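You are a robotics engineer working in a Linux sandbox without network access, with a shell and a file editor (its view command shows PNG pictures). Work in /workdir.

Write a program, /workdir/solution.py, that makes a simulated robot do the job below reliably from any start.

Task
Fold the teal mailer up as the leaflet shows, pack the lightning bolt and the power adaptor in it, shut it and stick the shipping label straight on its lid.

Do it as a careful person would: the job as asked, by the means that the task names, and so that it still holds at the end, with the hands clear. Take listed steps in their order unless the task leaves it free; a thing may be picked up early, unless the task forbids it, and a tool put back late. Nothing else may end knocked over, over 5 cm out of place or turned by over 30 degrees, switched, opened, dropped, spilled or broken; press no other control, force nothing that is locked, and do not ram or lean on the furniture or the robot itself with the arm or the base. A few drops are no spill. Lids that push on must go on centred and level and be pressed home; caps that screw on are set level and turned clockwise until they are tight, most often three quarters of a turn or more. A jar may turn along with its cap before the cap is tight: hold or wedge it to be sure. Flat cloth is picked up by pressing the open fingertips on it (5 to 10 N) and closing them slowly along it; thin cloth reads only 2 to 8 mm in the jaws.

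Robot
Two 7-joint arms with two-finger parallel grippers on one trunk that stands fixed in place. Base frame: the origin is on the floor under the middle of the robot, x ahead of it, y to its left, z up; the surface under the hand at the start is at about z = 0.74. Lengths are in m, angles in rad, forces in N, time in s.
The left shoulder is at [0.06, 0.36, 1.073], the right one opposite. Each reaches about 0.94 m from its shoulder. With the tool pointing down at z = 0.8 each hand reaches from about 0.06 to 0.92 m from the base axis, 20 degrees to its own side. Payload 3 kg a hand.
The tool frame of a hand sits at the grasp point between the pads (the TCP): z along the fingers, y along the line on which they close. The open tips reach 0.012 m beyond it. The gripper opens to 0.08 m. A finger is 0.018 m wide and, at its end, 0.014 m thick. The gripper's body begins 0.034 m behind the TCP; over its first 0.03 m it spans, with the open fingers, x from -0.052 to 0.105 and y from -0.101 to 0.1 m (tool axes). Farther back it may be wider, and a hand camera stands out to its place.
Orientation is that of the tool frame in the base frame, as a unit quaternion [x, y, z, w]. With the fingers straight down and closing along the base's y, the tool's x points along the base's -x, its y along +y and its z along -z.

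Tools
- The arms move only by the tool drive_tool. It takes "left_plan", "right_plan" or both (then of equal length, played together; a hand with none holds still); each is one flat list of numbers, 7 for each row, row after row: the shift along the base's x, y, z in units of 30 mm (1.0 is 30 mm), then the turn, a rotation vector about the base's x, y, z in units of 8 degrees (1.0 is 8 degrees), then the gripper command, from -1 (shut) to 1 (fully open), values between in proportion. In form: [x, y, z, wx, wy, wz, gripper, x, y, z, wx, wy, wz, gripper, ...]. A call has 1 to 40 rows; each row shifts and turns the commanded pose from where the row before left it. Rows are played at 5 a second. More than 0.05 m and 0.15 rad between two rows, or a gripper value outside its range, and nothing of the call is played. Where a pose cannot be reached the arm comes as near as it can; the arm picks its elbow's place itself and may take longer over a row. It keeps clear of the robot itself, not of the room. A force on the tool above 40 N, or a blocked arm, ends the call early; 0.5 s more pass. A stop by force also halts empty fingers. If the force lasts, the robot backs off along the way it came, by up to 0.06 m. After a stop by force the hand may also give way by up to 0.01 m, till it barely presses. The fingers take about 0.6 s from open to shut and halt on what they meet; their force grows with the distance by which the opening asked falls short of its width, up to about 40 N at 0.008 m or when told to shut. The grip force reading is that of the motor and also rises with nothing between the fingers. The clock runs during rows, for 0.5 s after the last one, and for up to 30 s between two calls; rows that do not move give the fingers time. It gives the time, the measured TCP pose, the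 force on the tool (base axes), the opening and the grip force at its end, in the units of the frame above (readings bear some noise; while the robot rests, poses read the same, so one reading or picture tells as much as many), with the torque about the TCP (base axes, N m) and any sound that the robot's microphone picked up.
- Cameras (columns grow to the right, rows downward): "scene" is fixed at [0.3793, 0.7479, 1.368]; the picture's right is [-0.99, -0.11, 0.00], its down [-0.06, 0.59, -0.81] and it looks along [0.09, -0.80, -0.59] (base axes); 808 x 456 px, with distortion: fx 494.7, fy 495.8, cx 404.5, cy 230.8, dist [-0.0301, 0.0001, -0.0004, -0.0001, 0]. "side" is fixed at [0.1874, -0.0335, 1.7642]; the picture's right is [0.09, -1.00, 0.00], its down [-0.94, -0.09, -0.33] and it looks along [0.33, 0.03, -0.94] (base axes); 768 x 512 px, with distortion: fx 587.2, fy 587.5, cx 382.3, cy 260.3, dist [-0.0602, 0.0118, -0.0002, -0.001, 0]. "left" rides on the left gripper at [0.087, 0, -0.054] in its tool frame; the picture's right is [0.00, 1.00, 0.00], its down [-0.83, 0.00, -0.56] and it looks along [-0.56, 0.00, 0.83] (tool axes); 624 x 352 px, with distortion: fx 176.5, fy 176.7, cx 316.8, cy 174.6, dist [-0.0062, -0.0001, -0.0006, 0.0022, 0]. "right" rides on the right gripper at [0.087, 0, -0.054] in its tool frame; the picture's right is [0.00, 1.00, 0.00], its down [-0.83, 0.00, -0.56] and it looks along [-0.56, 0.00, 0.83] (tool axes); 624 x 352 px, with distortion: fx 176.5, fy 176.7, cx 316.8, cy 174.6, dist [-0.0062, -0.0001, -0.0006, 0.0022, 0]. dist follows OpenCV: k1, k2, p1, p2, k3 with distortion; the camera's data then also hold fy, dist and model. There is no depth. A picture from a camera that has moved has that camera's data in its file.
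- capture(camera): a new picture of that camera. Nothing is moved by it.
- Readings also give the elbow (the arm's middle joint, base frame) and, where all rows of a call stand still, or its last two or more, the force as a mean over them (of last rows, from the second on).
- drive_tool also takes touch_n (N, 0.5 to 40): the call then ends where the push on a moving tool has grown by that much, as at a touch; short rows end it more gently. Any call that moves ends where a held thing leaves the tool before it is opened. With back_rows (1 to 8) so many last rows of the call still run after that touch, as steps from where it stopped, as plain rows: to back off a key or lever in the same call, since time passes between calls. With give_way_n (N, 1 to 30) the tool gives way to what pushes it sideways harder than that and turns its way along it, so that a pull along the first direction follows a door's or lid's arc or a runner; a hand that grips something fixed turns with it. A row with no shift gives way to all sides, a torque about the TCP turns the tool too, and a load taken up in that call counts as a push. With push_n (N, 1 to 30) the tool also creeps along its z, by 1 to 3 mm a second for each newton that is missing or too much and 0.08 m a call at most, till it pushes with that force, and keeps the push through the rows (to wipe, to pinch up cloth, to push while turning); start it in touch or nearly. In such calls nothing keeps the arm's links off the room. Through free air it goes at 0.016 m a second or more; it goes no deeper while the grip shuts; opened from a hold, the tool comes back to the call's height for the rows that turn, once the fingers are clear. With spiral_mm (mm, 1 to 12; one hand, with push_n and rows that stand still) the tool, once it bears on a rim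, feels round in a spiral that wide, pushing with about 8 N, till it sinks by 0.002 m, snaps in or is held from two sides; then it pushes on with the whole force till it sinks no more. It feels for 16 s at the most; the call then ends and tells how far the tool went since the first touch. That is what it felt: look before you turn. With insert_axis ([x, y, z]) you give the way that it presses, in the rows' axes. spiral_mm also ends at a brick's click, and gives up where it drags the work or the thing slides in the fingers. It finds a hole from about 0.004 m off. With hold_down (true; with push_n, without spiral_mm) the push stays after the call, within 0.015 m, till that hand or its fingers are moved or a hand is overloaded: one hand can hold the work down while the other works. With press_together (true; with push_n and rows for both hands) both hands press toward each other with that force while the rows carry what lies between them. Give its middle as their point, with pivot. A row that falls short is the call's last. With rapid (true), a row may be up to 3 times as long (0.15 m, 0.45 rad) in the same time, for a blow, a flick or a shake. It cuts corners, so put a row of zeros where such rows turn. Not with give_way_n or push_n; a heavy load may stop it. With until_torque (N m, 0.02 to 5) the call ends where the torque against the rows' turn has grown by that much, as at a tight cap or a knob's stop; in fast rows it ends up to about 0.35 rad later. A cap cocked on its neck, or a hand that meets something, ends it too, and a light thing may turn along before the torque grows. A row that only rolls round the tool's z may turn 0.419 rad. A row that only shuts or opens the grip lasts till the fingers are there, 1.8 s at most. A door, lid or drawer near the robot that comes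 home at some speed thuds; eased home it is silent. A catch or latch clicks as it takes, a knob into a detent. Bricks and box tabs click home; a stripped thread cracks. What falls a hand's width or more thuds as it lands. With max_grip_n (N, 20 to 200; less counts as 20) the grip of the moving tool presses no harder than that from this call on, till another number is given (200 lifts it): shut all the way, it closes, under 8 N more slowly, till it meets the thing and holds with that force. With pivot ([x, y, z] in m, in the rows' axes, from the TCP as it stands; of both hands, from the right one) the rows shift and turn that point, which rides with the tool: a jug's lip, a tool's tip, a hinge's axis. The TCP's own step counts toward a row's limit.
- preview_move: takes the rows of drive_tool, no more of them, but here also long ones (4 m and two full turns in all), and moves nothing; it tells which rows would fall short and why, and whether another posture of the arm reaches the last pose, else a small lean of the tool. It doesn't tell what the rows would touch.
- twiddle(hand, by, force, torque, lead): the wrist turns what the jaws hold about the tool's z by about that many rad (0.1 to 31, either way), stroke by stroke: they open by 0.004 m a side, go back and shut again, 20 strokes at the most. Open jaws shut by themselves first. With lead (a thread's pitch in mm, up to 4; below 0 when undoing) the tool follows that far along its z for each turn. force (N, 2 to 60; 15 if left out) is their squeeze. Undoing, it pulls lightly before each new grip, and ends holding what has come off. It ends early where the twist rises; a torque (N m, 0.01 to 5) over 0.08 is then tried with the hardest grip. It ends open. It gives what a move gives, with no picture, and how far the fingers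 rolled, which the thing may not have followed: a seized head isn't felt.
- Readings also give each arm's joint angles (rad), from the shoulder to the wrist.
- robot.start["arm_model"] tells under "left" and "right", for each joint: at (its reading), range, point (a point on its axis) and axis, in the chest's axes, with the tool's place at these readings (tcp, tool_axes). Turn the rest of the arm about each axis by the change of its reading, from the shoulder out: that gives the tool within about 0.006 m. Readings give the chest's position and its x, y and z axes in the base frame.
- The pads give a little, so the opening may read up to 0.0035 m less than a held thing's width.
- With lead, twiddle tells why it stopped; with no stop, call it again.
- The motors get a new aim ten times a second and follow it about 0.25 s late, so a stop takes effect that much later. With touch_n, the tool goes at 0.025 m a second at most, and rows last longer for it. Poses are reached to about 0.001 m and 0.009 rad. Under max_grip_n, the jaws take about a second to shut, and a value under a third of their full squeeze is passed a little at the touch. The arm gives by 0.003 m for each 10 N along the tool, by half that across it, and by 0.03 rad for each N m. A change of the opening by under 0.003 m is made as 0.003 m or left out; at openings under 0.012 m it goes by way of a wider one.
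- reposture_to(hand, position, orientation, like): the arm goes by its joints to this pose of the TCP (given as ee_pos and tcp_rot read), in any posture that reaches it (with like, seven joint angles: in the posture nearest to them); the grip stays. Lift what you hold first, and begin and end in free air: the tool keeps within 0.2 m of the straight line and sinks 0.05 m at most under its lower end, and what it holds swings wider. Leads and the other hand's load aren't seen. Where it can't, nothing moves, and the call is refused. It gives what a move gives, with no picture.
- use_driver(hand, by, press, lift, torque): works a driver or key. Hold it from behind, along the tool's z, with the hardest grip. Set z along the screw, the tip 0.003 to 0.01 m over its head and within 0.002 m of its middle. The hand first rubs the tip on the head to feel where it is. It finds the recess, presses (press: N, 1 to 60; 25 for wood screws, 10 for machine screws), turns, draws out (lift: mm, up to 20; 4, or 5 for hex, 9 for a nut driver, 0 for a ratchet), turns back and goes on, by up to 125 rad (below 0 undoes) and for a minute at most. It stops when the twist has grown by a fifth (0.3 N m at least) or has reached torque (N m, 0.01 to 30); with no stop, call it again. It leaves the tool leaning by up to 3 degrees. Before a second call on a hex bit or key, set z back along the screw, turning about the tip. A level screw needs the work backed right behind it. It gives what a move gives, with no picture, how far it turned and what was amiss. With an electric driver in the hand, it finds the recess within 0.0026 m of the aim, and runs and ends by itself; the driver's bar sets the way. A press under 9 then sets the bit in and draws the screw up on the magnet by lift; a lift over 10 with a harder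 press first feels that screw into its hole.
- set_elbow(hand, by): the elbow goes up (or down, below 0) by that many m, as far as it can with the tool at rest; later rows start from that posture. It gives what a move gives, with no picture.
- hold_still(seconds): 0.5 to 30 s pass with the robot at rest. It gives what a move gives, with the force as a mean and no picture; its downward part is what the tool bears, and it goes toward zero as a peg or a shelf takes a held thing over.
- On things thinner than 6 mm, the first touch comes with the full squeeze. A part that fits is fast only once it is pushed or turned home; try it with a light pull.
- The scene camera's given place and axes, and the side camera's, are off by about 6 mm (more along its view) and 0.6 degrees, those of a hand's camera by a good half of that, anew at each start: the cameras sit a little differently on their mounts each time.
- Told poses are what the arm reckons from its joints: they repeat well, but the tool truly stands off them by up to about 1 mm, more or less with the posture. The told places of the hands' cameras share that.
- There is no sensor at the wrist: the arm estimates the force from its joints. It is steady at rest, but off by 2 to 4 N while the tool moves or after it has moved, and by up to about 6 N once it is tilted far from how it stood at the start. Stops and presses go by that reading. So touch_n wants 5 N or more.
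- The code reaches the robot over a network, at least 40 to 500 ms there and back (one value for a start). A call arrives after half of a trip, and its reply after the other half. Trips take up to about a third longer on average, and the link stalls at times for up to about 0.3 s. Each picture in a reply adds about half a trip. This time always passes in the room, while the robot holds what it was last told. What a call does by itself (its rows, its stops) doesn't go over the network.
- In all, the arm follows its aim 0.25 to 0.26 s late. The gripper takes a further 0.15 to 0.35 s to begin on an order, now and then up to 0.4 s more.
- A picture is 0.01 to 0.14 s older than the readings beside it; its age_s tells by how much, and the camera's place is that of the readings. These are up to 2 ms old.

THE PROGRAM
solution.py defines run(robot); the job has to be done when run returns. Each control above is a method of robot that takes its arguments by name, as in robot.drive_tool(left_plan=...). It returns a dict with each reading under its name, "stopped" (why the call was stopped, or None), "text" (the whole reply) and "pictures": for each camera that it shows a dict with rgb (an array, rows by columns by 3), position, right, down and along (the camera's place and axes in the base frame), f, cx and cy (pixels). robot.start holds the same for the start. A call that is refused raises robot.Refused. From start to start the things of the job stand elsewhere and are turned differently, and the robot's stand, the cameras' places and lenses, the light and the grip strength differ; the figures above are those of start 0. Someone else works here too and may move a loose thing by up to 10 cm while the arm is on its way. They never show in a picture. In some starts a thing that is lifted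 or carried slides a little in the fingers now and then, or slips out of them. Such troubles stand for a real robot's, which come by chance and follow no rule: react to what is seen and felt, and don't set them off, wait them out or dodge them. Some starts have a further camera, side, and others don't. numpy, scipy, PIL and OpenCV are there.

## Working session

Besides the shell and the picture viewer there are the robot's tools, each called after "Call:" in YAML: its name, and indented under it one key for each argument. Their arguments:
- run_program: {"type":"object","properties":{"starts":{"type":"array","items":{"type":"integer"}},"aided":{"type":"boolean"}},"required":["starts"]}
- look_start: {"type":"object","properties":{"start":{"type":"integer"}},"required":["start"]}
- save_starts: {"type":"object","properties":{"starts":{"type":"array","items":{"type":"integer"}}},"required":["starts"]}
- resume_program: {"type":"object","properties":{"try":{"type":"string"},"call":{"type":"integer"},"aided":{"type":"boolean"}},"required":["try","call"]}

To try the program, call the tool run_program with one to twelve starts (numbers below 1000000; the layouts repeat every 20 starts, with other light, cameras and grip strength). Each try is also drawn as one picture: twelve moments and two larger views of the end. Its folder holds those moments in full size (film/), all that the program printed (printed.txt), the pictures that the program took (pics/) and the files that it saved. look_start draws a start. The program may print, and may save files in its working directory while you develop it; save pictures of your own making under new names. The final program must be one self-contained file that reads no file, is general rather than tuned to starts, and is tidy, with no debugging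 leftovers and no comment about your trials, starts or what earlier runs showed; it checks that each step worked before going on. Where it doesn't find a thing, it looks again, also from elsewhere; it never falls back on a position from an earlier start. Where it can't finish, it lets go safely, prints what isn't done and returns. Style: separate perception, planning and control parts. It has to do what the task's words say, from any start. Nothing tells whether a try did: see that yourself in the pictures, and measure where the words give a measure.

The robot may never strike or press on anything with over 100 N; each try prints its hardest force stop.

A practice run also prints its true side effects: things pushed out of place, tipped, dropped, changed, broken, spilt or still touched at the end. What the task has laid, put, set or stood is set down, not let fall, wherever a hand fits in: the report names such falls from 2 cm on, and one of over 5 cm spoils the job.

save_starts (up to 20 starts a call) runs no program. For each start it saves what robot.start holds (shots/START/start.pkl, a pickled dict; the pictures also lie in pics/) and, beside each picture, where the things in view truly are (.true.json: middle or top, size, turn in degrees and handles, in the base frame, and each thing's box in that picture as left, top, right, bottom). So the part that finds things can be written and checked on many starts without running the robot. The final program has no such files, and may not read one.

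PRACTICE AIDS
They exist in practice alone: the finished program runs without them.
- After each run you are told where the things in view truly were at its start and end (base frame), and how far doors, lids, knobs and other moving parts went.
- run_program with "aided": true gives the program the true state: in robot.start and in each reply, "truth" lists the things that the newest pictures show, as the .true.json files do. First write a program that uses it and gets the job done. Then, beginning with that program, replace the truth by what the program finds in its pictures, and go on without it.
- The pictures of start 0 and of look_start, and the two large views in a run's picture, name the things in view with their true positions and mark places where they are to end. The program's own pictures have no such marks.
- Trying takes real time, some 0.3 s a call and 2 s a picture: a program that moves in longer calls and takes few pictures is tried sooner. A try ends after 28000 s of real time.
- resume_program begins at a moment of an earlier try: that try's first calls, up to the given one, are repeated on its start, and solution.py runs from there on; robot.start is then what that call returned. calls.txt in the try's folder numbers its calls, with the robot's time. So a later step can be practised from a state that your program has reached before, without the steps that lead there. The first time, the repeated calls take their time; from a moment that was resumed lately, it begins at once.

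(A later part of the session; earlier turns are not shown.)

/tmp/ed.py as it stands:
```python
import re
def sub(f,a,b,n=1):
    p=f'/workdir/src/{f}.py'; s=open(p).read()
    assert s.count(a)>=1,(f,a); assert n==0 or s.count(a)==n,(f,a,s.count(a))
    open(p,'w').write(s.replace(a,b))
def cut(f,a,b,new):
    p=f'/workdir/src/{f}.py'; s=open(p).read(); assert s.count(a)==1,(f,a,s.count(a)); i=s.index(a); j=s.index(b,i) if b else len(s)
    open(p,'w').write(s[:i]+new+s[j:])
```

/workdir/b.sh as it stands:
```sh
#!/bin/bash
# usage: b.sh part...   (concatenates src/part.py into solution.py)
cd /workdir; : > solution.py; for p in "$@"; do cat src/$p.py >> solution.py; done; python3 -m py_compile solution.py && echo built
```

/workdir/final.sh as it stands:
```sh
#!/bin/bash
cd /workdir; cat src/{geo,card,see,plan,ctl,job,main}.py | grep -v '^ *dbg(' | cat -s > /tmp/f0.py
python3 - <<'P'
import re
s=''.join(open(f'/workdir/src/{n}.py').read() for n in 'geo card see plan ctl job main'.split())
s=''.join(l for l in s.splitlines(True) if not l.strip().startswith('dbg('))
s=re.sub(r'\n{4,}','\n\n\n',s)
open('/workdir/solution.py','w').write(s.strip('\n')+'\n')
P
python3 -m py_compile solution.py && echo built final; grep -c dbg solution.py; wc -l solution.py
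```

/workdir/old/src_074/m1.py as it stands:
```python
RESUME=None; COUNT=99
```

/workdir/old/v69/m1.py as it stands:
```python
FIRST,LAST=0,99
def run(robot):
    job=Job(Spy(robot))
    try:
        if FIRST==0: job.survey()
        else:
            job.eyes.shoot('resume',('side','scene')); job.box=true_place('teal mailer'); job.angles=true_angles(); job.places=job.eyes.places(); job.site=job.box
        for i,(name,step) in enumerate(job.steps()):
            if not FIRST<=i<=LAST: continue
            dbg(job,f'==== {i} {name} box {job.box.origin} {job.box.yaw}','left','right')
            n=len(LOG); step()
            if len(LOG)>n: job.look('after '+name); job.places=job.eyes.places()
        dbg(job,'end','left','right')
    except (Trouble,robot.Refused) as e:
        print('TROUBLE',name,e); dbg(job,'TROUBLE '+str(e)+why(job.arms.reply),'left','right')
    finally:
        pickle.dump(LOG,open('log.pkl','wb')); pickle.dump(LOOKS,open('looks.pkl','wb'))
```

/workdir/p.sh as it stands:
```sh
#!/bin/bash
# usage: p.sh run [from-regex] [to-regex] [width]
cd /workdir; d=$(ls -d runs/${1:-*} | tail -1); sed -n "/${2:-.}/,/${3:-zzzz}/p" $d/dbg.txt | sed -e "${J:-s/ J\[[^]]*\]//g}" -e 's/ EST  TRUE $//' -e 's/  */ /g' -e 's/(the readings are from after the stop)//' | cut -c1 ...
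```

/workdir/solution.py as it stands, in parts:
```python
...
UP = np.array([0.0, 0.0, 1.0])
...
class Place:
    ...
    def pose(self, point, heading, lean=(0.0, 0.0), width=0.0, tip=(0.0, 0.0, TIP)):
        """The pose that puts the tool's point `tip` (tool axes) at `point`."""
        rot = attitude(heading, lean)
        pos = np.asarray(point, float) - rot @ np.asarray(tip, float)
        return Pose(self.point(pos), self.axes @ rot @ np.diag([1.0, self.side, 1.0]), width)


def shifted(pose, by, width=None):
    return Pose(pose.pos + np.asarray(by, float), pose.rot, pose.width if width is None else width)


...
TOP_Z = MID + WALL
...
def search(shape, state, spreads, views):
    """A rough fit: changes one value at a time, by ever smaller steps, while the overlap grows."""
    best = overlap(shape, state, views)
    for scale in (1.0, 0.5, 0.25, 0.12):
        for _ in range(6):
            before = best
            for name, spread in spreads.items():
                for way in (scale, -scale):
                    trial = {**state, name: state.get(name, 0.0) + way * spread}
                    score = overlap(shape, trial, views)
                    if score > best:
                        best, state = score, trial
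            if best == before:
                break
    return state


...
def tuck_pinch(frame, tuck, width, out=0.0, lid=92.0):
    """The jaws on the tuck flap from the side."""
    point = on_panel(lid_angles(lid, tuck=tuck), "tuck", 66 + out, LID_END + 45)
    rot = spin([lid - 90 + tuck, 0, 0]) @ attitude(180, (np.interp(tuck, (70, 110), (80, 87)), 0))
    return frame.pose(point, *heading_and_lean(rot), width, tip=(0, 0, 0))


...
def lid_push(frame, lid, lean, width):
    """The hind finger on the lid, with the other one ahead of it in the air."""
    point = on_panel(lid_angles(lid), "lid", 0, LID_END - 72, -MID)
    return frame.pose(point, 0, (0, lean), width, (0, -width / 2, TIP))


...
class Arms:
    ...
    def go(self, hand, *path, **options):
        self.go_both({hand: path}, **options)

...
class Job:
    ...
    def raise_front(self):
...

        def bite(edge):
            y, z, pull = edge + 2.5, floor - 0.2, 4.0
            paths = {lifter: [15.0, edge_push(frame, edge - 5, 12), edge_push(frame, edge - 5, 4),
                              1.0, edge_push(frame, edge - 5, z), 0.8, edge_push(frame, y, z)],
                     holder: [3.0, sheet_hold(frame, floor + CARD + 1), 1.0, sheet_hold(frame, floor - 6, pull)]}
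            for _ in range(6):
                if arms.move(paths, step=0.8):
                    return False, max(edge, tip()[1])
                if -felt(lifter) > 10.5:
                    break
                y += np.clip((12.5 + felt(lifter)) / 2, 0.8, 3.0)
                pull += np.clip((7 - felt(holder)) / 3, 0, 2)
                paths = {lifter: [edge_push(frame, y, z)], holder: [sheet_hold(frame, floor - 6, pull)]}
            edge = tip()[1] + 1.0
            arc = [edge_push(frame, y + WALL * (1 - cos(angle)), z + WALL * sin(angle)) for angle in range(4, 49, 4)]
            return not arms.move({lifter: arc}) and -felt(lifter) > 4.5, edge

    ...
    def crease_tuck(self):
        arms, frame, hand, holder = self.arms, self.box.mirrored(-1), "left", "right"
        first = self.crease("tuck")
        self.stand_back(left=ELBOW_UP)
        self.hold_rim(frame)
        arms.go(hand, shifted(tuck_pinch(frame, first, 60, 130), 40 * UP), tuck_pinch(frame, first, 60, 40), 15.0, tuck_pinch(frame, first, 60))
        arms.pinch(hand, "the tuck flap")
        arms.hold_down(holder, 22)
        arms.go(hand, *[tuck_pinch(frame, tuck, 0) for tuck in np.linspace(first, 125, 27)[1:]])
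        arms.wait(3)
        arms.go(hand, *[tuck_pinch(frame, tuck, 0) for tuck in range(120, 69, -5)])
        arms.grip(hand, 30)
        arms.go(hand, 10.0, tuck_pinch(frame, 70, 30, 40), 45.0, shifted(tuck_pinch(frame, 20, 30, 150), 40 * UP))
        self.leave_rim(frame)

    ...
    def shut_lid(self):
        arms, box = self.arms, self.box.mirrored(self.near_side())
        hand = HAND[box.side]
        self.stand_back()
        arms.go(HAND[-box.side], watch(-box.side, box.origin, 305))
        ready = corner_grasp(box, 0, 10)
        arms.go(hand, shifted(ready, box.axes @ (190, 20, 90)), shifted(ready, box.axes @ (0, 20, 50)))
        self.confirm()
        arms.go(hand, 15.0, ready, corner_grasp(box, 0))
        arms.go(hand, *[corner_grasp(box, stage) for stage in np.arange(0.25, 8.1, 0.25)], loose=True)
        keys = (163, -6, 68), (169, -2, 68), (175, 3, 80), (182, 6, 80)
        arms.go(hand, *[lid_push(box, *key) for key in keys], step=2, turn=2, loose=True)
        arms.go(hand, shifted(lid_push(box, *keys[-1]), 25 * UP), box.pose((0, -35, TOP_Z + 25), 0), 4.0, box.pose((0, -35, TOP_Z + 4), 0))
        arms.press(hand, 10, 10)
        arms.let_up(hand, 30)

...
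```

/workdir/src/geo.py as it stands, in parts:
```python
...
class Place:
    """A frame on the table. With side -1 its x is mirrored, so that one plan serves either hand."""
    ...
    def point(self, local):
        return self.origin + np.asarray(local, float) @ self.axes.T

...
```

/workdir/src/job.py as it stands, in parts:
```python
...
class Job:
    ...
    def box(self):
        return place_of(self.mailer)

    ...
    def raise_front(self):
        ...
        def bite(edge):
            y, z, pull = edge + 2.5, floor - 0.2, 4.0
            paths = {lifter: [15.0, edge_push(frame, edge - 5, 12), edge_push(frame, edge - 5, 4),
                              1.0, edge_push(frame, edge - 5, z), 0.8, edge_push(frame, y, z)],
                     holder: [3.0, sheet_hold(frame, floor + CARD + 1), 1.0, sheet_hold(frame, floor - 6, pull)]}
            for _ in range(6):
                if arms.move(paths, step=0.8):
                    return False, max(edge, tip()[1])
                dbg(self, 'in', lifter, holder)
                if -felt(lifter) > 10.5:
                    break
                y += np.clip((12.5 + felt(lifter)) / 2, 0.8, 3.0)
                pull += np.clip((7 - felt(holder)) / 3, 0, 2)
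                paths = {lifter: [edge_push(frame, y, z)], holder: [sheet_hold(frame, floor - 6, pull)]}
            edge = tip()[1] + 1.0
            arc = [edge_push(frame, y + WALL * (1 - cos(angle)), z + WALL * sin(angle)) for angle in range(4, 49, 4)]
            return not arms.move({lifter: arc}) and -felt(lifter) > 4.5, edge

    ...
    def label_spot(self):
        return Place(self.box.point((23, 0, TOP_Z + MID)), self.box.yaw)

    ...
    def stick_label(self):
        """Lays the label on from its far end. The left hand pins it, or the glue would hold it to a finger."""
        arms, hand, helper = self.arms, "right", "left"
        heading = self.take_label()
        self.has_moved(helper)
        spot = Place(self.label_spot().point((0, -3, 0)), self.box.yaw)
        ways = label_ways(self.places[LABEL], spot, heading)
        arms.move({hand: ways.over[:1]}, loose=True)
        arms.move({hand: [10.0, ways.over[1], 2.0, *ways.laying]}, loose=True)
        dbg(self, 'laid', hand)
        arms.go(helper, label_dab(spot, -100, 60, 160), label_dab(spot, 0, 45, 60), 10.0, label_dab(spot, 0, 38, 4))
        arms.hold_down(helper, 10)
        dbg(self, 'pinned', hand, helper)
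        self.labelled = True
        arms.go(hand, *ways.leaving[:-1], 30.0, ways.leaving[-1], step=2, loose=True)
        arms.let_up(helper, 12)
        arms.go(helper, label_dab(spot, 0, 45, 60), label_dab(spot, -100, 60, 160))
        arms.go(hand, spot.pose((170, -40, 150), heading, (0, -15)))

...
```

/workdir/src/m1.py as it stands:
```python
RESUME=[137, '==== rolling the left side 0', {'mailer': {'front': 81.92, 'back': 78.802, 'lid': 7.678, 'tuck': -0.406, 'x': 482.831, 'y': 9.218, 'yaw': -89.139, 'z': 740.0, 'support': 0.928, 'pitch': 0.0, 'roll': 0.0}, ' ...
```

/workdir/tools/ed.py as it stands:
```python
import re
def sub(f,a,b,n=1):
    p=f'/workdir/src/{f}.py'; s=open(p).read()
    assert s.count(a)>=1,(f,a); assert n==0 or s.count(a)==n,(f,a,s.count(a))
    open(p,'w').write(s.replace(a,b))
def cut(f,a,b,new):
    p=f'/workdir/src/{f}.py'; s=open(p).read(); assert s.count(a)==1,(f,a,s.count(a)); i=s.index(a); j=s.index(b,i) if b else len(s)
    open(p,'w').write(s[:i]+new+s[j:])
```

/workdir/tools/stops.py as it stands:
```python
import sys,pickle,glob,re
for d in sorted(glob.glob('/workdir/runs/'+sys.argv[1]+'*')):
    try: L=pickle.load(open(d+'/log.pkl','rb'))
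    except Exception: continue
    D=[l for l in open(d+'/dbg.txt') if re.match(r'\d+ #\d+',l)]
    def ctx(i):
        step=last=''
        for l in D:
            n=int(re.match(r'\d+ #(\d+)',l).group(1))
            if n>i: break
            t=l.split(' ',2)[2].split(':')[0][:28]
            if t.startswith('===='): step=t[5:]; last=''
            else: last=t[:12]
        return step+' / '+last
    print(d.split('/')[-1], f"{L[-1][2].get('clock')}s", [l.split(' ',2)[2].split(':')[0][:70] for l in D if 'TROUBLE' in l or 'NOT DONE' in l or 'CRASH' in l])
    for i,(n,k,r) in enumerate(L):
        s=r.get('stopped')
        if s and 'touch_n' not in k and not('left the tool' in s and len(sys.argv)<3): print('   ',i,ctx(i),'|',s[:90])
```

```bash
cd /workdir; cat > /tmp/e.py <<'E'
exec(open('/workdir/tools/ed.py').read())
sub('job','''        spot = Place(self.label_spot().point((0, -3, 0)), self.box.yaw)
''','''        spot = self.label_spot()
''')
sub('job','y, z, pull = edge + 2.5, floor - 0.2, 4.0','y, z, pull = edge + 2.5, floor + 0.5, 4.0')
E
python3 /tmp/e.py; echo 'RESUME=None; COUNT=4' > src/m1.py; ./b.sh geo card see plan ctl job dev m1
```

```text
built
```

Call:
run_program:
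  starts: [109,13,4,17,3,12]
  aided: true

```text
start 109: the program ran to its end; ended at 100 s after 62 calls; force stops 0; side effects: none; picture: runs/085_start109/film.png
truly, at the start (base frame, m): teal mailer middle [0.474, 0.077, 0.741], turned -106.0 degrees; lightning bolt middle [0.694, 0.335, 0.748], turned -28.0 degrees; teal mailer inside top [0.478, 0.076, 0.743], turned -106.0 degrees; power adaptor middle [0.455, 0.388, 0.751], turned 0.0 degrees; shipping label middle [0.652, -0.192, 0.815], turned -104.0 degrees; teal mailer right back ear middle [0.526, -0.057, 0.741], turned to 0.0 degrees (shut 90.0, open 0.0); teal mailer right outer wall middle [0.44, -0.043, 0.741], turned to -0.0 degrees (shut 90.0, open 0.0); teal mailer right wall top middle [0.43, -0.076, 0.741], turned to 0.0 degrees (shut 90.0, open 0.0); teal mailer right inner wall middle [0.421, -0.109, 0.741], turned to 0.0 degrees (shut 90.0, open 0.0); teal mailer right lid wing middle [0.613, -0.072, 0.741], turned to 0.0 degrees (shut 90.0, open 0.0); teal mailer right front ear middle [0.359, -0.009, 0.741], turned to -0.0 degrees (shut 90.0, open 0.0); teal mailer back wall middle [0.559, 0.053, 0.741], turned to -0.0 degrees (shut 90.0, open 0.0); teal mailer left front ear middle [0.422, 0.212, 0.741], turned to -0.0 degrees (shut 90.0, open 0.0); teal mailer left inner wall middle [0.527, 0.264, 0.741], turned to 0.0 degrees (shut 90.0, open 0.0); teal mailer left wall top middle [0.518, 0.231, 0.741], turned to 0.0 degrees (shut 90.0, open 0.0); teal mailer lid middle [0.642, 0.03, 0.741], turned to -0.0 degrees (shut 90.0, open 0.0)
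truly, at the end (base frame, m): teal mailer middle [0.475, 0.078, 0.742], turned -106.0 degrees; lightning bolt middle [0.694, 0.335, 0.748], turned -28.0 degrees; teal mailer inside top [0.478, 0.077, 0.743], turned -106.0 degrees; power adaptor middle [0.678, 0.261, 0.751], turned 0.0 degrees; shipping label middle [0.652, -0.192, 0.815], turned -104.0 degrees; teal mailer left front ear middle [0.438, 0.208, 0.768], turned to 0.0 degrees (shut 90.0, open 0.0); teal mailer right front ear middle [0.375, -0.013, 0.768], turned to 0.0 degrees (shut 90.0, open 0.0); teal mailer right inner wall middle [0.421, -0.109, 0.742], turned to -0.0 degrees (shut 90.0, open 0.0); teal mailer left wall top middle [0.519, 0.231, 0.742], turned to -0.0 degrees (shut 90.0, open 0.0); teal mailer right wall top middle [0.43, -0.076, 0.742], turned to -0.0 degrees (shut 90.0, open 0.0); teal mailer left inner wall middle [0.528, 0.264, 0.742], turned to -0.0 degrees (shut 90.0, open 0.0); teal mailer left outer wall middle [0.509, 0.198, 0.742], turned to 0.0 degrees (shut 90.0, open 0.0); teal mailer right back ear middle [0.526, -0.057, 0.742], turned to 0.0 degrees (shut 90.0, open 0.0); teal mailer right outer wall middle [0.44, -0.042, 0.742], turned to 0.0 degrees (shut 90.0, open 0.0); teal mailer front wall middle [0.406, 0.097, 0.769], turned to 61.5 degrees (shut 90.0, open 0.0); teal mailer right lid wing middle [0.613, -0.072, 0.742], turned to 0.0 degrees (shut 90.0, open 0.0)
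truly, parts that move: teal mailer right back ear turns from 90 (shut) to 0 (open) degrees: 0 at the start, 0 to 0 on the way, 0 at the end; teal mailer right outer wall turns from 90 (shut) to 0 (open) degrees: -0 at the start, -0 to -0 on the way, 0 at the end; teal mailer right wall top turns from 90 (shut) to 0 (open) degrees: 0 at the start, 0 to 0 on the way, -0 at the end; teal mailer right inner wall turns from 90 (shut) to 0 (open) degrees: 0 at the start, 0 to 0 on the way, -0 at the end; teal mailer right lid wing turns from 90 (shut) to 0 (open) degrees: 0 at the start, 0 to 0 on the way, 0 at the end; teal mailer right front ear turns from 90 (shut) to 0 (open) degrees: -0 at the start, -0 to -0 on the way, 0 at the end; teal mailer back wall turns from 90 (shut) to 0 (open) degrees: -0 at the start, -0 to -0 on the way, 0 at the end; teal mailer left front ear turns from 90 (shut) to 0 (open) degrees: -0 at the start, -0 to -0 on the way, 0 at the end

start 13: the program ran to its end; ended at 141 s after 84 calls; force stops 0; side effects: none; picture: runs/085_start13/film.png
truly, at the start (base frame, m): teal mailer middle [0.335, -0.046, 0.741], turned -76.0 degrees; lightning bolt middle [0.588, 0.245, 0.748], turned 178.0 degrees; teal mailer inside top [0.339, -0.045, 0.743], turned -76.0 degrees; power adaptor middle [0.417, 0.265, 0.751], turned 141.0 degrees; shipping label middle [0.457, -0.395, 0.815], turned -69.0 degrees; label feeder middle [0.492, -0.381, 0.777], turned -69.0 degrees; teal mailer left lid wing middle [0.48, 0.097, 0.741], turned to 0.0 degrees (shut 90.0, open 0.0); pink neon reel middle [0.775, 0.33, 0.758], turned 12.0 degrees; teal mailer right lid wing middle [0.529, -0.108, 0.741], turned to 0.0 degrees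 (shut 90.0, open 0.0); teal mailer right back ear middle [0.446, -0.138, 0.741], turned to 0.0 degrees (shut 90.0, open 0.0); teal mailer right inner wall middle [0.38, -0.235, 0.741], turned to 0.0 degrees (shut 90.0, open 0.0); teal mailer tuck flap middle [0.585, 0.014, 0.741], turned to -0.0 degrees (shut 90.0, open 0.0); teal mailer right wall top middle [0.372, -0.202, 0.741], turned to 0.0 degrees (shut 90.0, open 0.0); teal mailer left back ear middle [0.392, 0.086, 0.741], turned to 0.0 degrees (shut 90.0, open 0.0); teal mailer right outer wall middle [0.364, -0.168, 0.741], turned to -0.0 degrees (shut 90.0, open 0.0); teal mailer lid middle [0.505, -0.005, 0.741], turned to -0.0 degrees (shut 90.0, open 0.0)
truly, at the end (base frame, m): teal mailer middle [0.335, -0.047, 0.742], turned -76.0 degrees; lightning bolt middle [0.621, 0.399, 0.748], turned 180.0 degrees; teal mailer inside top [0.339, -0.046, 0.743], turned -76.0 degrees; power adaptor middle [0.658, 0.26, 0.751], turned 90.0 degrees; shipping label middle [0.457, -0.395, 0.815], turned -69.0 degrees; teal mailer right front ear middle [0.295, -0.176, 0.768], turned to 0.0 degrees (shut 90.0, open 0.0); teal mailer left front ear middle [0.239, 0.047, 0.768], turned to 0.0 degrees (shut 90.0, open 0.0); teal mailer right inner wall middle [0.382, -0.235, 0.742], turned to -0.0 degrees (shut 90.0, open 0.0); teal mailer right wall top middle [0.374, -0.202, 0.742], turned to -0.0 degrees (shut 90.0, open 0.0); teal mailer left inner wall middle [0.288, 0.141, 0.742], turned to -0.0 degrees (shut 90.0, open 0.0); teal mailer left wall top middle [0.296, 0.108, 0.742], turned to -0.0 degrees (shut 90.0, open 0.0); teal mailer right outer wall middle [0.366, -0.168, 0.742], turned to 0.0 degrees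 (shut 90.0, open 0.0); teal mailer left outer wall middle [0.305, 0.074, 0.742], turned to 0.1 degrees (shut 90.0, open 0.0); teal mailer left back ear middle [0.391, 0.086, 0.742], turned to 0.0 degrees (shut 90.0, open 0.0); teal mailer front wall middle [0.266, -0.064, 0.769], turned to 61.6 degrees (shut 90.0, open 0.0); teal mailer right back ear middle [0.447, -0.137, 0.742], turned to 0.0 degrees (shut 90.0, open 0.0)
truly, parts that move: teal mailer left lid wing turns from 90 (shut) to 0 (open) degrees: 0 at the start, 0 to 0 on the way, -0 at the end; teal mailer right lid wing turns from 90 (shut) to 0 (open) degrees: 0 at the start, 0 to 0 on the way, -0 at the end; teal mailer right back ear turns from 90 (shut) to 0 (open) degrees: 0 at the start, 0 to 0 on the way, 0 at the end; teal mailer right inner wall turns from 90 (shut) to 0 (open) degrees: 0 at the start, 0 to 0 on the way, -0 at the end; teal mailer tuck flap turns from 90 (shut) to 0 (open) degrees: -0 at the start, -0 to -0 on the way, -0 at the end; teal mailer right wall top turns from 90 (shut) to 0 (open) degrees: 0 at the start, 0 to 0 on the way, -0 at the end; teal mailer left back ear turns from 90 (shut) to 0 (open) degrees: 0 at the start, 0 to 0 on the way, 0 at the end; teal mailer right outer wall turns from 90 (shut) to 0 (open) degrees: -0 at the start, -0 to -0 on the way, 0 at the end

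start 4: the program ran to its end; ended at 114 s after 79 calls; force stops 0; side effects: none; picture: runs/085_start4/film.png
truly, at the start (base frame, m): teal mailer middle [0.519, 0.004, 0.741], turned -118.0 degrees; lightning bolt middle [0.448, 0.271, 0.748], turned -100.0 degrees; teal mailer inside top [0.522, 0.002, 0.743], turned -118.0 degrees; power adaptor middle [0.548, 0.219, 0.751], turned 58.0 degrees; shipping label middle [0.689, -0.424, 0.815], turned -84.0 degrees; teal mailer right lid wing middle [0.625, -0.17, 0.741], turned to 0.0 degrees (shut 90.0, open 0.0); teal mailer right back ear middle [0.543, -0.138, 0.741], turned to 0.0 degrees (shut 90.0, open 0.0); label feeder middle [0.727, -0.42, 0.777], turned -84.0 degrees; teal mailer lid middle [0.674, -0.077, 0.741], turned to -0.0 degrees (shut 90.0, open 0.0); teal mailer tuck flap middle [0.747, -0.115, 0.741], turned to -0.0 degrees (shut 90.0, open 0.0); teal mailer right inner wall middle [0.429, -0.168, 0.741], turned to 0.0 degrees (shut 90.0, open 0.0); teal mailer right wall top middle [0.445, -0.138, 0.741], turned to 0.0 degrees (shut 90.0, open 0.0); teal mailer left inner wall middle [0.609, 0.176, 0.741], turned to 0.0 degrees (shut 90.0, open 0.0); teal mailer right outer wall middle [0.461, -0.107, 0.741], turned to -0.0 degrees (shut 90.0, open 0.0); teal mailer back wall middle [0.597, -0.037, 0.741], turned to -0.0 degrees (shut 90.0, open 0.0); teal mailer left wall top middle [0.593, 0.146, 0.741], turned to 0.0 degrees (shut 90.0, open 0.0)
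truly, at the end (base frame, m): teal mailer middle [0.519, 0.005, 0.742], turned -118.0 degrees; lightning bolt middle [0.658, 0.322, 0.748], turned -90.0 degrees; teal mailer inside top [0.523, 0.003, 0.743], turned -118.0 degrees; power adaptor middle [0.739, 0.324, 0.751], turned 90.0 degrees; shipping label middle [0.689, -0.424, 0.815], turned -84.0 degrees; teal mailer left front ear middle [0.51, 0.139, 0.768], turned to 0.0 degrees (shut 90.0, open 0.0); teal mailer right back ear middle [0.542, -0.138, 0.742], turned to 0.0 degrees (shut 90.0, open 0.0); teal mailer left wall top middle [0.594, 0.146, 0.742], turned to -0.0 degrees (shut 90.0, open 0.0); teal mailer right wall top middle [0.445, -0.137, 0.742], turned to -0.0 degrees (shut 90.0, open 0.0); teal mailer left inner wall middle [0.61, 0.176, 0.742], turned to -0.0 degrees (shut 90.0, open 0.0); teal mailer right inner wall middle [0.429, -0.167, 0.742], turned to -0.0 degrees (shut 90.0, open 0.0); teal mailer left outer wall middle [0.578, 0.115, 0.742], turned to 0.0 degrees (shut 90.0, open 0.0); teal mailer front wall middle [0.456, 0.038, 0.769], turned to 61.3 degrees (shut 90.0, open 0.0); teal mailer right outer wall middle [0.461, -0.106, 0.742], turned to 0.0 degrees (shut 90.0, open 0.0); teal mailer right front ear middle [0.403, -0.064, 0.768], turned to 0.0 degrees (shut 90.0, open 0.0); teal mailer right lid wing middle [0.625, -0.17, 0.742], turned to 0.0 degrees (shut 90.0, open 0.0)
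truly, parts that move: teal mailer right lid wing turns from 90 (shut) to 0 (open) degrees: 0 at the start, 0 to 0 on the way, 0 at the end; teal mailer right back ear turns from 90 (shut) to 0 (open) degrees: 0 at the start, 0 to 0 on the way, 0 at the end; teal mailer lid turns from 90 (shut) to 0 (open) degrees: -0 at the start, -0 to -0 on the way, -0 at the end; teal mailer tuck flap turns from 90 (shut) to 0 (open) degrees: -0 at the start, -0 to -0 on the way, -0 at the end; teal mailer right inner wall turns from 90 (shut) to 0 (open) degrees: 0 at the start, 0 to 0 on the way, -0 at the end; teal mailer right wall top turns from 90 (shut) to 0 (open) degrees: 0 at the start, 0 to 0 on the way, -0 at the end; teal mailer left inner wall turns from 90 (shut) to 0 (open) degrees: 0 at the start, 0 to 0 on the way, -0 at the end; teal mailer right outer wall turns from 90 (shut) to 0 (open) degrees: -0 at the start, -0 to -0 on the way, 0 at the end

start 17: the program ran to its end; ended at 166 s after 100 calls; force stops 0; side effects: none; picture: runs/085_start17/film.png
truly, at the start (base frame, m): teal mailer middle [0.439, 0.071, 0.741], turned -49.0 degrees; lightning bolt middle [0.438, 0.399, 0.748], turned -108.0 degrees; teal mailer inside top [0.442, 0.074, 0.743], turned -49.0 degrees; power adaptor middle [0.325, 0.44, 0.751], turned 154.0 degrees; shipping label middle [0.464, -0.241, 0.815], turned -62.0 degrees; teal mailer left lid wing middle [0.502, 0.265, 0.741], turned to 0.0 degrees (shut 90.0, open 0.0); teal mailer tuck flap middle [0.634, 0.24, 0.741], turned to -0.0 degrees (shut 90.0, open 0.0); label feeder middle [0.497, -0.224, 0.777], turned -62.0 degrees; teal mailer left back ear middle [0.429, 0.215, 0.741],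 turned to 0.0 degrees (shut 90.0, open 0.0); teal mailer right inner wall middle [0.566, -0.075, 0.741], turned to 0.0 degrees (shut 90.0, open 0.0); teal mailer lid middle [0.571, 0.186, 0.741], turned to -0.0 degrees (shut 90.0, open 0.0); teal mailer right wall top middle [0.544, -0.05, 0.741], turned to 0.0 degrees (shut 90.0, open 0.0); teal mailer right outer wall middle [0.521, -0.023, 0.741], turned to -0.0 degrees (shut 90.0, open 0.0); teal mailer right back ear middle [0.58, 0.041, 0.741], turned to 0.0 degrees (shut 90.0, open 0.0); teal mailer right front ear middle [0.449, -0.072, 0.741], turned to -0.0 degrees (shut 90.0, open 0.0); teal mailer back wall middle [0.506, 0.129, 0.741], turned to -0.0 degrees (shut 90.0, open 0.0)
truly, at the end (base frame, m): teal mailer middle [0.439, 0.071, 0.742], turned -49.0 degrees; lightning bolt middle [0.7, 0.361, 0.748], turned -135.0 degrees; teal mailer inside top [0.442, 0.074, 0.743], turned -49.0 degrees; power adaptor middle [0.681, 0.441, 0.751], turned 44.0 degrees; shipping label middle [0.464, -0.241, 0.815], turned -62.0 degrees; teal mailer right front ear middle [0.46, -0.062, 0.768], turned to 0.0 degrees (shut 90.0, open 0.0); label feeder middle [0.497, -0.224, 0.777], turned -62.0 degrees; teal mailer left back ear middle [0.429, 0.215, 0.742], turned to 0.0 degrees (shut 90.0, open 0.0); teal mailer left lid wing middle [0.502, 0.265, 0.742], turned to 0.0 degrees (shut 90.0, open 0.0); teal mailer front wall middle [0.385, 0.024, 0.769], turned to 61.6 degrees (shut 90.0, open 0.0); teal mailer left outer wall middle [0.357, 0.166, 0.742], turned to 0.0 degrees (shut 90.0, open 0.0); teal mailer left wall top middle [0.334, 0.192, 0.742], turned to -0.0 degrees (shut 90.0, open 0.0); teal mailer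 right outer wall middle [0.521, -0.023, 0.742], turned to 0.0 degrees (shut 90.0, open 0.0); teal mailer right wall top middle [0.543, -0.05, 0.742], turned to -0.0 degrees (shut 90.0, open 0.0); teal mailer left inner wall middle [0.312, 0.218, 0.742], turned to -0.0 degrees (shut 90.0, open 0.0); teal mailer right inner wall middle [0.566, -0.076, 0.742], turned to -0.0 degrees (shut 90.0, open 0.0)
truly, parts that move: teal mailer left lid wing turns from 90 (shut) to 0 (open) degrees: 0 at the start, 0 to 0 on the way, 0 at the end; teal mailer tuck flap turns from 90 (shut) to 0 (open) degrees: -0 at the start, -0 to -0 on the way, -0 at the end; teal mailer left back ear turns from 90 (shut) to 0 (open) degrees: 0 at the start, 0 to 0 on the way, 0 at the end; teal mailer right inner wall turns from 90 (shut) to 0 (open) degrees: 0 at the start, 0 to 0 on the way, -0 at the end; teal mailer lid turns from 90 (shut) to 0 (open) degrees: -0 at the start, -0 to -0 on the way, -0 at the end; teal mailer right wall top turns from 90 (shut) to 0 (open) degrees: 0 at the start, 0 to 0 on the way, -0 at the end; teal mailer right outer wall turns from 90 (shut) to 0 (open) degrees: -0 at the start, -0 to -0 on the way, 0 at the end; teal mailer right back ear turns from 90 (shut) to 0 (open) degrees: 0 at the start, 0 to 0 on the way, 0 at the end
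Trouble in making room: stopped in row 5 (left hand): the held thing left the tool

start 3: the program ran to its end; ended at 92 s after 60 calls; force stops 0; side effects: none; picture: runs/085_start3/film.png
truly, at the start (base frame, m): teal mailer middle [0.5, -0.037, 0.741], turned -86.0 degrees; lightning bolt middle [0.563, 0.415, 0.748], turned -150.0 degrees; teal mailer inside top [0.504, -0.036, 0.743], turned -86.0 degrees; power adaptor middle [0.621, 0.285, 0.751], turned -62.0 degrees; shipping label middle [0.695, -0.324, 0.815], turned -112.0 degrees; teal mailer right wall top middle [0.511, -0.196, 0.741], turned to 0.0 degrees (shut 90.0, open 0.0); teal mailer right outer wall middle [0.509, -0.161, 0.741], turned to -0.0 degrees (shut 90.0, open 0.0); teal mailer right inner wall middle [0.514, -0.23, 0.741], turned to 0.0 degrees (shut 90.0, open 0.0); teal mailer right back ear middle [0.595, -0.145, 0.741], turned to 0.0 degrees (shut 90.0, open 0.0); teal mailer left inner wall middle [0.486, 0.157, 0.741], turned to 0.0 degrees (shut 90.0, open 0.0); teal mailer right front ear middle [0.422, -0.157, 0.741], turned to -0.0 degrees (shut 90.0, open 0.0); teal mailer left wall top middle [0.489, 0.123, 0.741], turned to 0.0 degrees (shut 90.0, open 0.0); teal mailer right lid wing middle [0.682, -0.129, 0.741], turned to 0.0 degrees (shut 90.0, open 0.0); teal mailer back wall middle [0.588, -0.03, 0.741], turned to -0.0 degrees (shut 90.0, open 0.0); teal mailer left outer wall middle [0.491, 0.088, 0.741], turned to -0.0 degrees (shut 90.0, open 0.0); teal mailer front wall middle [0.413, -0.043, 0.741], turned to 0.0 degrees (shut 90.0, open 0.0)
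truly, at the end (base frame, m): teal mailer middle [0.499, -0.037, 0.742], turned -86.0 degrees; lightning bolt middle [0.563, 0.415, 0.748], turned -150.0 degrees; teal mailer inside top [0.503, -0.036, 0.743], turned -86.0 degrees; power adaptor middle [0.661, 0.322, 0.751], turned -90.0 degrees; shipping label middle [0.695, -0.324, 0.815], turned -112.0 degrees; teal mailer right front ear middle [0.436, -0.156, 0.768], turned to 0.0 degrees (shut 90.0, open 0.0); teal mailer left front ear middle [0.42, 0.073, 0.768], turned to 0.0 degrees (shut 90.0, open 0.0); teal mailer right inner wall middle [0.513, -0.23, 0.742], turned to -0.0 degrees (shut 90.0, open 0.0); teal mailer right wall top middle [0.51, -0.196, 0.742], turned to -0.0 degrees (shut 90.0, open 0.0); teal mailer left inner wall middle [0.485, 0.157, 0.742], turned to -0.0 degrees (shut 90.0, open 0.0); teal mailer left wall top middle [0.487, 0.123, 0.742], turned to -0.0 degrees (shut 90.0, open 0.0); teal mailer right outer wall middle [0.508, -0.161, 0.742], turned to 0.0 degrees (shut 90.0, open 0.0); teal mailer left outer wall middle [0.49, 0.088, 0.742], turned to 0.0 degrees (shut 90.0, open 0.0); teal mailer left back ear middle [0.577, 0.084, 0.742], turned to 0.0 degrees (shut 90.0, open 0.0); teal mailer right back ear middle [0.593, -0.145, 0.742], turned to 0.0 degrees (shut 90.0, open 0.0); teal mailer front wall middle [0.427, -0.042, 0.769], turned to 61.5 degrees (shut 90.0, open 0.0)
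truly, parts that move: teal mailer right wall top turns from 90 (shut) to 0 (open) degrees: 0 at the start, 0 to 0 on the way, -0 at the end; teal mailer right outer wall turns from 90 (shut) to 0 (open) degrees: -0 at the start, -0 to -0 on the way, 0 at the end; teal mailer right inner wall turns from 90 (shut) to 0 (open) degrees: 0 at the start, 0 to 0 on the way, -0 at the end; teal mailer right back ear turns from 90 (shut) to 0 (open) degrees: 0 at the start, 0 to 0 on the way, 0 at the end; teal mailer left inner wall turns from 90 (shut) to 0 (open) degrees: 0 at the start, 0 to 0 on the way, -0 at the end; teal mailer right front ear turns from 90 (shut) to 0 (open) degrees: -0 at the start, -0 to -0 on the way, 0 at the end; teal mailer left wall top turns from 90 (shut) to 0 (open) degrees: 0 at the start, 0 to 0 on the way, -0 at the end; teal mailer right lid wing turns from 90 (shut) to 0 (open) degrees: 0 at the start, 0 to 0 on the way, 0 at the end

start 12: the program ran to its end; ended at 126 s after 77 calls; force stops 0; side effects: none; picture: runs/085_start12/film.png
truly, at the start (base frame, m): teal mailer middle [0.636, -0.005, 0.741], turned 157.0 degrees; lightning bolt middle [0.575, 0.421, 0.748], turned 95.0 degrees; teal mailer inside top [0.634, -0.009, 0.743], turned 157.0 degrees; power adaptor middle [0.778, 0.179, 0.751], turned 23.0 degrees; shipping label middle [0.658, -0.345, 0.815], turned -90.0 degrees; teal mailer right lid wing middle [0.47, -0.124, 0.741], turned to 0.0 degrees (shut 90.0, open 0.0); teal mailer lid middle [0.567, -0.165, 0.741], turned to -0.0 degrees (shut 90.0, open 0.0); teal mailer tuck flap middle [0.534, -0.241, 0.741], turned to -0.0 degrees (shut 90.0, open 0.0); teal mailer right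 back ear middle [0.496, -0.039, 0.741], turned to 0.0 degrees (shut 90.0, open 0.0); teal mailer back wall middle [0.601, -0.086, 0.741], turned to -0.0 degrees (shut 90.0, open 0.0); teal mailer left lid wing middle [0.663, -0.207, 0.741], turned to 0.0 degrees (shut 90.0, open 0.0); teal mailer right outer wall middle [0.521, 0.044, 0.741], turned to -0.0 degrees (shut 90.0, open 0.0); teal mailer right wall top middle [0.489, 0.058, 0.741], turned to 0.0 degrees (shut 90.0, open 0.0); teal mailer left back ear middle [0.707, -0.13, 0.741], turned to 0.0 degrees (shut 90.0, open 0.0); teal mailer right inner wall middle [0.458, 0.072, 0.741], turned to 0.0 degrees (shut 90.0, open 0.0); teal mailer right front ear middle [0.565, 0.12, 0.741], turned to -0.0 degrees (shut 90.0, open 0.0)
truly, at the end (base frame, m): teal mailer middle [0.64, 0.002, 0.742], turned 157.0 degrees; lightning bolt middle [0.575, 0.421, 0.748], turned 95.0 degrees; teal mailer inside top [0.639, -0.002, 0.743], turned 157.0 degrees; power adaptor middle [0.66, 0.319, 0.751], turned -89.0 degrees; shipping label middle [0.658, -0.345, 0.815], turned -90.0 degrees; teal mailer right front ear middle [0.562, 0.111, 0.769], turned to -0.0 degrees (shut 90.0, open 0.0); teal mailer front wall middle [0.668, 0.066, 0.77], turned to 65.2 degrees (shut 90.0, open 0.0); teal mailer left lid wing middle [0.668, -0.2, 0.742], turned to 0.1 degrees (shut 90.0, open 0.0); teal mailer lid middle [0.571, -0.158, 0.742], turned to -0.0 degrees (shut 90.0, open 0.0); label feeder middle [0.696, -0.345, 0.777], turned -90.0 degrees; teal mailer left back ear middle [0.711, -0.123, 0.742], turned to 0.0 degrees (shut 90.0, open 0.0); teal mailer tuck flap middle [0.538, -0.234, 0.742], turned to -0.0 degrees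 (shut 90.0, open 0.0); teal mailer back wall middle [0.605, -0.079, 0.742], turned to 0.0 degrees (shut 90.0, open 0.0); teal mailer left front ear middle [0.773, 0.02, 0.769], turned to -0.0 degrees (shut 90.0, open 0.0); teal mailer right outer wall middle [0.526, 0.051, 0.742], turned to 0.0 degrees (shut 90.0, open 0.0); teal mailer right lid wing middle [0.474, -0.117, 0.742], turned to 0.0 degrees (shut 90.0, open 0.0)
truly, parts that move: teal mailer right lid wing turns from 90 (shut) to 0 (open) degrees: 0 at the start, 0 to 0 on the way, 0 at the end; teal mailer lid turns from 90 (shut) to 0 (open) degrees: -0 at the start, -0 to -0 on the way, -0 at the end; teal mailer tuck flap turns from 90 (shut) to 0 (open) degrees: -0 at the start, -0 to -0 on the way, -0 at the end; teal mailer right back ear turns from 90 (shut) to 0 (open) degrees: 0 at the start, 0 to 0 on the way, 0 at the end; teal mailer back wall turns from 90 (shut) to 0 (open) degrees: -0 at the start, -0 to 0.1 on the way, 0 at the end; teal mailer left lid wing turns from 90 (shut) to 0 (open) degrees: 0 at the start, 0 to 0.1 on the way, 0.1 at the end; teal mailer right outer wall turns from 90 (shut) to 0 (open) degrees: -0 at the start, -0 to -0 on the way, 0 at the end; teal mailer right wall top turns from 90 (shut) to 0 (open) degrees: 0 at the start, 0 to 0 on the way, -0 at the end
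```

```bash
cd /workdir; for d in runs/085*; do echo $d; ./p.sh ${d#runs/} 'raising the front' 'zzz' 150 | grep -E ' (in|top|look|TROUBLE.*):' | head -14; done; python3 tools/stops.py 085 | cut -c1-160
```

```text
runs/085_start109
77 #52 in: l[ -27.4 -128.5 13. ] w0.0 F[ 0.4 -8.6 1.2] r[-0.9 19.9 17.5] w40.0 F[ 3.7 2.7 19.6] box[-2. -1. 1.] -106/0 
79 #53 in: l[ -27.4 -128.2 13. ] w0.0 F[ -1.4 -14. 2.5] r[-1. 20.1 17.5] w40.0 F[ 3.3 5.3 19.1] box[-2. -1. 1.] -106/0 
82 #54 top: l[ -27.3 -105.8 60.6] w0.0 F[ -0.6 -12. 6.2] r[-0.9 20.9 17.5] w40.0 F[ 2.3 6.8 18.4] box[-1. 1. 1.] -106/0 f=48
98 #63 look: sup 1.00 at(475,77,-106) err(-0.5,-1.3,-0.1) EST f=61 TRUE f=62
runs/085_start12
74 #53 in: l[ -27.9 -130.3 13. ] w0.0 F[ -0.2 -10.8 -2.3] r[-1.2 18.4 17.6] w40.0 F[ 2.6 9.9 16. ] box[-0. -1. 1.] 157/0 
77 #54 top: l[ -28.1 -104.1 60.1] w0.0 F[-1.3 -2.8 -2.8] r[-1.4 17.5 17.3] w40.0 F[ 1.2 7.5 15.4] box[-1. -3. 1.] 157/0 f=6
83 #57 in: l[ -27.9 -132.3 13.7] w0.0 F[ 1.1 -10.4 -1.7] r[-0.7 19.5 17.6] w40.0 F[ 2.3 8.1 19. ] box[-1. -5. 1.] 157/0 f=6
84 #58 in: l[ -28. -132.2 13.3] w0.0 F[ 3.4 -11.7 -1.1] r[-0.7 19.5 17.6] w40.0 F[ 2.2 8.3 19. ] box[-1. -5. 1.] 157/0 f=6
87 #59 top: l[ -27.6 -106.3 59.5] w0.0 F[-0.1 -3.5 -3.5] r[-0.7 19.5 17.6] w40.0 F[ 2.2 8. 19. ] box[-1. -5. 1.] 157/0 f=56
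94 #62 in: l[ -27.5 -131.4 14.3] w0.0 F[ 0.2 -5.4 -1.9] r[-1.4 18.1 17.6] w40.0 F[ 1.7 5.7 15.6] box[-2. -7. 1.] 157/0 f=25
95 #63 in: l[ -27.9 -130.8 15.1] w0.0 F[ 1.6 -11.3 0.6] r[-1.4 18.1 17.6] w40.0 F[ 1.6 6.1 15.6] box[-2. -7. 1.] 157/0 f=26
98 #64 top: l[ -27.2 -105.6 60.4] w0.0 F[-0.1 -3.4 -3.1] r[-1.5 18. 17.6] w40.0 F[ 1.5 5.6 15.5] box[-2. -7. 1.] 157/0 f=60
105 #67 in: l[ -27.8 -131.5 15.6] w0.0 F[ 2.5 -9.7 2. ] r[-0.6 19.1 17.3] w40.0 F[ 1.4 7.7 17.8] box[ -2. -10. 1.] 157/0 f=28
106 #68 in: l[ -27.8 -131.2 16.1] w0.0 F[ 1.8 -11.7 2.8] r[-0.7 19.1 17.3] w40.0 F[ 1.4 7.8 17.6] box[ -2. -10. 1.] 157/0 f=29
109 #69 top: l[ -27.2 -105.4 60.4] w0.0 F[ 0.4 -4.5 -2.2] r[-0.6 19. 17.3] w40.0 F[ 1.4 6.9 17.3] box[ -2. -10. 1.] 157/0 f=62
125 #78 look: sup 0.77 at(640,1,156) err(-0.0,-1.3,-0.5) EST f=65 TRUE f=65
runs/085_start13
111 #72 in: r[ 27.7 -128.4 12.6] w0.0 F[ -0.3 -10. 0.7] l[ 1. 17.7 17.5] w40.3 F[-4.4 4.3 15.3] box[0. 0. 1.] -76/0 
112 #73 in: r[ 27.9 -128. 12.6] w0.0 F[ 0.1 -13.2 1.3] l[ 1. 17.8 17.5] w40.3 F[-2.7 7.4 14.4] box[0. 0. 1.] -76/0 
115 #74 top: r[ 28.5 -106.6 59.8] w0.0 F[ 1.9 -11.4 5.2] l[ 1. 18.3 17.7] w40.3 F[-2.3 8.6 14.2] box[1. 1. 1.] -76/0 f=47
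140 #85 look: sup 0.99 at(335,-48,-76) err(0.2,-0.6,0.2) EST f=62 TRUE f=62
runs/085_start17
146 #91 in: r[ 27.8 -129.7 12.8] w0.0 F[ 0.5 -12.9 2.2] l[-0.5 20.7 17.5] w39.9 F[-5.4 8.1 23.6] box[ 0. -1. 1.] -49/0 
149 #92 top: r[ 27.6 -107.7 60.9] w0.0 F[ 0.5 -10.6 4.2] l[-0.4 20.8 17.4] w39.9 F[-5.4 8. 23.7] box[ 0. -1. 1.] -49/0 f=49
164 #101 look: sup 0.99 at(439,72,-49) err(0.3,0.7,-0.1) EST f=62 TRUE f=62
runs/085_start3
68 #49 in: r[ 28.2 -127.2 12.6] w0.0 F[-1.2 -0.5 1.4] l[ 1.2 20.3 17.3] w40.0 F[-0.8 2.5 17.5] box[0. 2. 1.] -86/0 
69 #50 in: r[ 28.2 -126.8 12.4] w0.0 F[ 1.3 -8.5 2.5] l[ 1.3 20.2 17.3] w40.0 F[-1.2 4.4 17. ] box[0. 2. 1.] -86/0 
71 #51 in: r[ 28.2 -126.7 12.5] w0.0 F[ 0.6 -11.7 2.9] l[ 1.2 20.2 17.3] w40.0 F[ 1.3 8.1 15.7] box[0. 2. 1.] -86/0 
74 #52 top: r[ 27.9 -104. 61.6] w0.0 F[ 0.9 -11.6 6. ] l[ 1.2 20.3 17.3] w40.0 F[ 1.4 8.4 15.5] box[0. 2. 1.] -86/0 f=50
90 #61 look: sup 1.00 at(497,-37,-86) err(-2.4,0.1,-0.1) EST f=61 TRUE f=62
runs/085_start4
93 #69 in: l[ -28.1 -128.6 13.2] w0.0 F[ -0.9 -10.4 3.3] r[-0.5 19.4 17.7] w40.4 F[ 6.2 3.5 19.6] box[-2. -0. 1.] -118/0 
94 #70 in: l[ -28.2 -128.4 13.2] w0.0 F[ -0.4 -13.9 4. ] r[-0.6 19.5 17.7] w40.4 F[ 6.8 5.6 19.3] box[-2. -0. 1.] -118/0 
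97 #71 top: l[ -28. -106.4 60.6] w0.0 F[ -2.6 -10.6 6.4] r[-0.8 20. 17.5] w40.4 F[ 5.5 6.5 19.2] box[-2. 1. 1.] -118/0 f=47
113 #80 look: sup 1.00 at(519,3,-118) err(-0.4,-2.0,-0.0) EST f=61 TRUE f=61
085_start109 Nones []
085_start12 Nones []
085_start13 Nones []
085_start17 Nones ['TROUBLE stopped in row 5 (left hand)']
085_start3 Nones []
085_start4 Nones []
```

```bash
cd /workdir; cat > /tmp/e.py <<'E'
exec(open('/workdir/tools/ed.py').read())
sub('job','''        def bite(edge):
            y, z, pull = edge + 2.5, floor + 0.5, 4.0
''','''        def bite(edge, z):
            y, pull = edge + 2.5, 4.0
''')
sub('job','''            for _ in range(6):
                lifted, edge = bite(edge)
''','''            for clearance in (0.4, 0.1, 0.6, -0.2, 0.4, 0.1):
                lifted, edge = bite(edge, floor + clearance)
''')
sub('job','''        arms.go(hand, shifted(tuck_pinch(frame, first, 60, 130), 40 * UP), tuck_pinch(frame, first, 60, 40), 15.0, tuck_pinch(frame, first, 60))
''','''        arms.go(hand, shifted(tuck_pinch(frame, first, 60, 130), 40 * UP), tuck_pinch(frame, first, 60, 40),
                15.0, tuck_pinch(frame, first, 60))
''')
sub('job','''        arms.go(hand, shifted(lid_push(box, *keys[-1]), 25 * UP), box.pose((0, -35, TOP_Z + 25), 0), 4.0, box.pose((0, -35, TOP_Z + 4), 0))
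''','''        arms.go(hand, shifted(lid_push(box, *keys[-1]), 25 * UP), box.pose((0, -35, TOP_Z + 25), 0),
                4.0, box.pose((0, -35, TOP_Z + 4), 0))
''')
E
python3 /tmp/e.py; echo 'RESUME=None; COUNT=99' > src/m1.py; ./final.sh; awk 'length>135 {print NR": "$0}' solution.py; grep -n '#' solution.py | grep -v '====' | cut -c1-170 | head -60
```

```text
built final
0
1822 solution.py
385:         self.edges = points + self.normals * ((steps[window] + 0.25) * fall).sum(axis=1, keepdims=True) / fall.sum(axis=1, keepdims=True)
752:             ramp(frame, 190, 48, 0, 35), ramp(frame, 97, 99, -90, 30), astride(frame, 133, 38, 35, 60), astride(frame, 97, 24.5, 0, 15)]
1694:             options += [(rating - cost, heading, path[0], joints) for rating, joints in arms.reach[hand].postures(path, arms.joints(hand), 60)]
1779:             Step("sliding the sheet clear", self.slide_sheet, {}, lambda: np.linalg.norm(self.sheet_site().origin - self.box.origin) < 15),
1786:             Step("squaring the wings", self.overfold_wings, {"left wing": 92.0, "right wing": 92.0}, reached(left_wing=80, right_wing=80)),
11:# Geometry. Lengths are in mm and angles in degrees; only the Arms class speaks metres.
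14:TIP = 12.2          # fingertips, beyond the TCP
15:HALF_FINGER = 8.7   # half a finger's width
16:FINGER = 14.0       # a finger's thickness at its end
20:MIDDLE_HEADING = {"left": 125.0, "right": -125.0}   # the middle of each wrist's roll
135:# The mailer. Its frame: the middle of its floor, y toward the lid, z up from the table.
141:HALF_DEPTH = 56.3     # front and back creases
144:WALL = 63.1           # every wall's height, crease to crease
146:LID_END = 229.1       # the crease between lid and tuck flap
199:# The other things. An item is gripped at `heading`, and goes to `spot` in the box, turned by `turn`.
206:FEEDER = [(-60, 60, -20.5, 97.5), (-30, 30, -45, 0)]   # its body and the label's free end, in the label's frame
211:# Perception: models of the things are fitted to the outlines in the hands' pictures.
212:# A thing's state is a dict of x, y, z, yaw, pitch and roll, and for the mailer its creases.
215:WOOD = np.array([170.0, 140.0, 102.0])   # every picture is balanced so that the table has this colour
216:ON_TABLE = {"x": 30.0, "y": 30.0, "yaw": 10.0}   # how far a thing on the table may be off a guess
223:# For each colour, the test that its pixels pass and a level that falls at its edges.
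317:            if colour == "grey":   # teal and wood blend to thin lines of it
522:# Planning: the poses of each step, in the frame of the thing that is worked on.
523:# A frame's side names the hand on its +x side.
526:CARRY = 260.0     # how high the sheet's floor hangs while its back crease is begun
527:SLOPE = -16.0     # how that floor slopes
528:HANGING = 34.0    # the front crease's angle under the sheet's weight
529:HELD = 85.0       # the front wall's angle in the hand that holds the box by it
530:STANDING = 89.0   # the back wall's angle once the sides hold it
531:NAIL = np.array([-HALF_FINGER, 0, TIP])   # the edge of the shut fingertips, away from the camera
533:# Rectangles (x0, x1, y0, y1) that the card and the hands need, lower than the goods are tall or than the feeder is.
567:# ---- room to work
630:# ---- the front and back walls
695:# ---- the ears and the side walls
755:# ---- the goods
771:# ---- the lid
820:# ---- the label
845:# ---- the arms' postures
847:ELBOW_OUT = np.array([-1.3, 1.35, 1.9, 2.4, -1.0, 1.3, -0.5])    # leaves room between the arms
849:ELBOW_WIDE = np.array([-0.9, 1.0, 2.0, 2.8, -1.7, 1.5, 0.5])     # lets the tool lean toward the trunk, close to it
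927:# Control: the arms
1106:# Control: the job
1109:# A step is tried until `done` holds. `expect` gives the creases that it should leave.
1112:SEEN = 0.55       # the least support for a fit to be trusted
1113:GLIMPSED = 0.35   # the same where the thing is partly hidden
1125:        self.mailer = {"z": TABLE}   # its state, as last seen
1126:        self.places = {}             # the goods and the label
1128:        self.locked = set()          # the sides whose tabs have clicked home
1140:    # ---- looking
1211:    # ---- making room
1250:    # ---- the front and back walls
1409:    # ---- the sides
1508:    # ---- packing
1599:    # ---- shutting
1641:        arms.swing_elbow(hand, ELBOW_OUT)   # or the wrist may flip over on the way out
1680:    # ---- labelling
1757:    # ---- the whole
```

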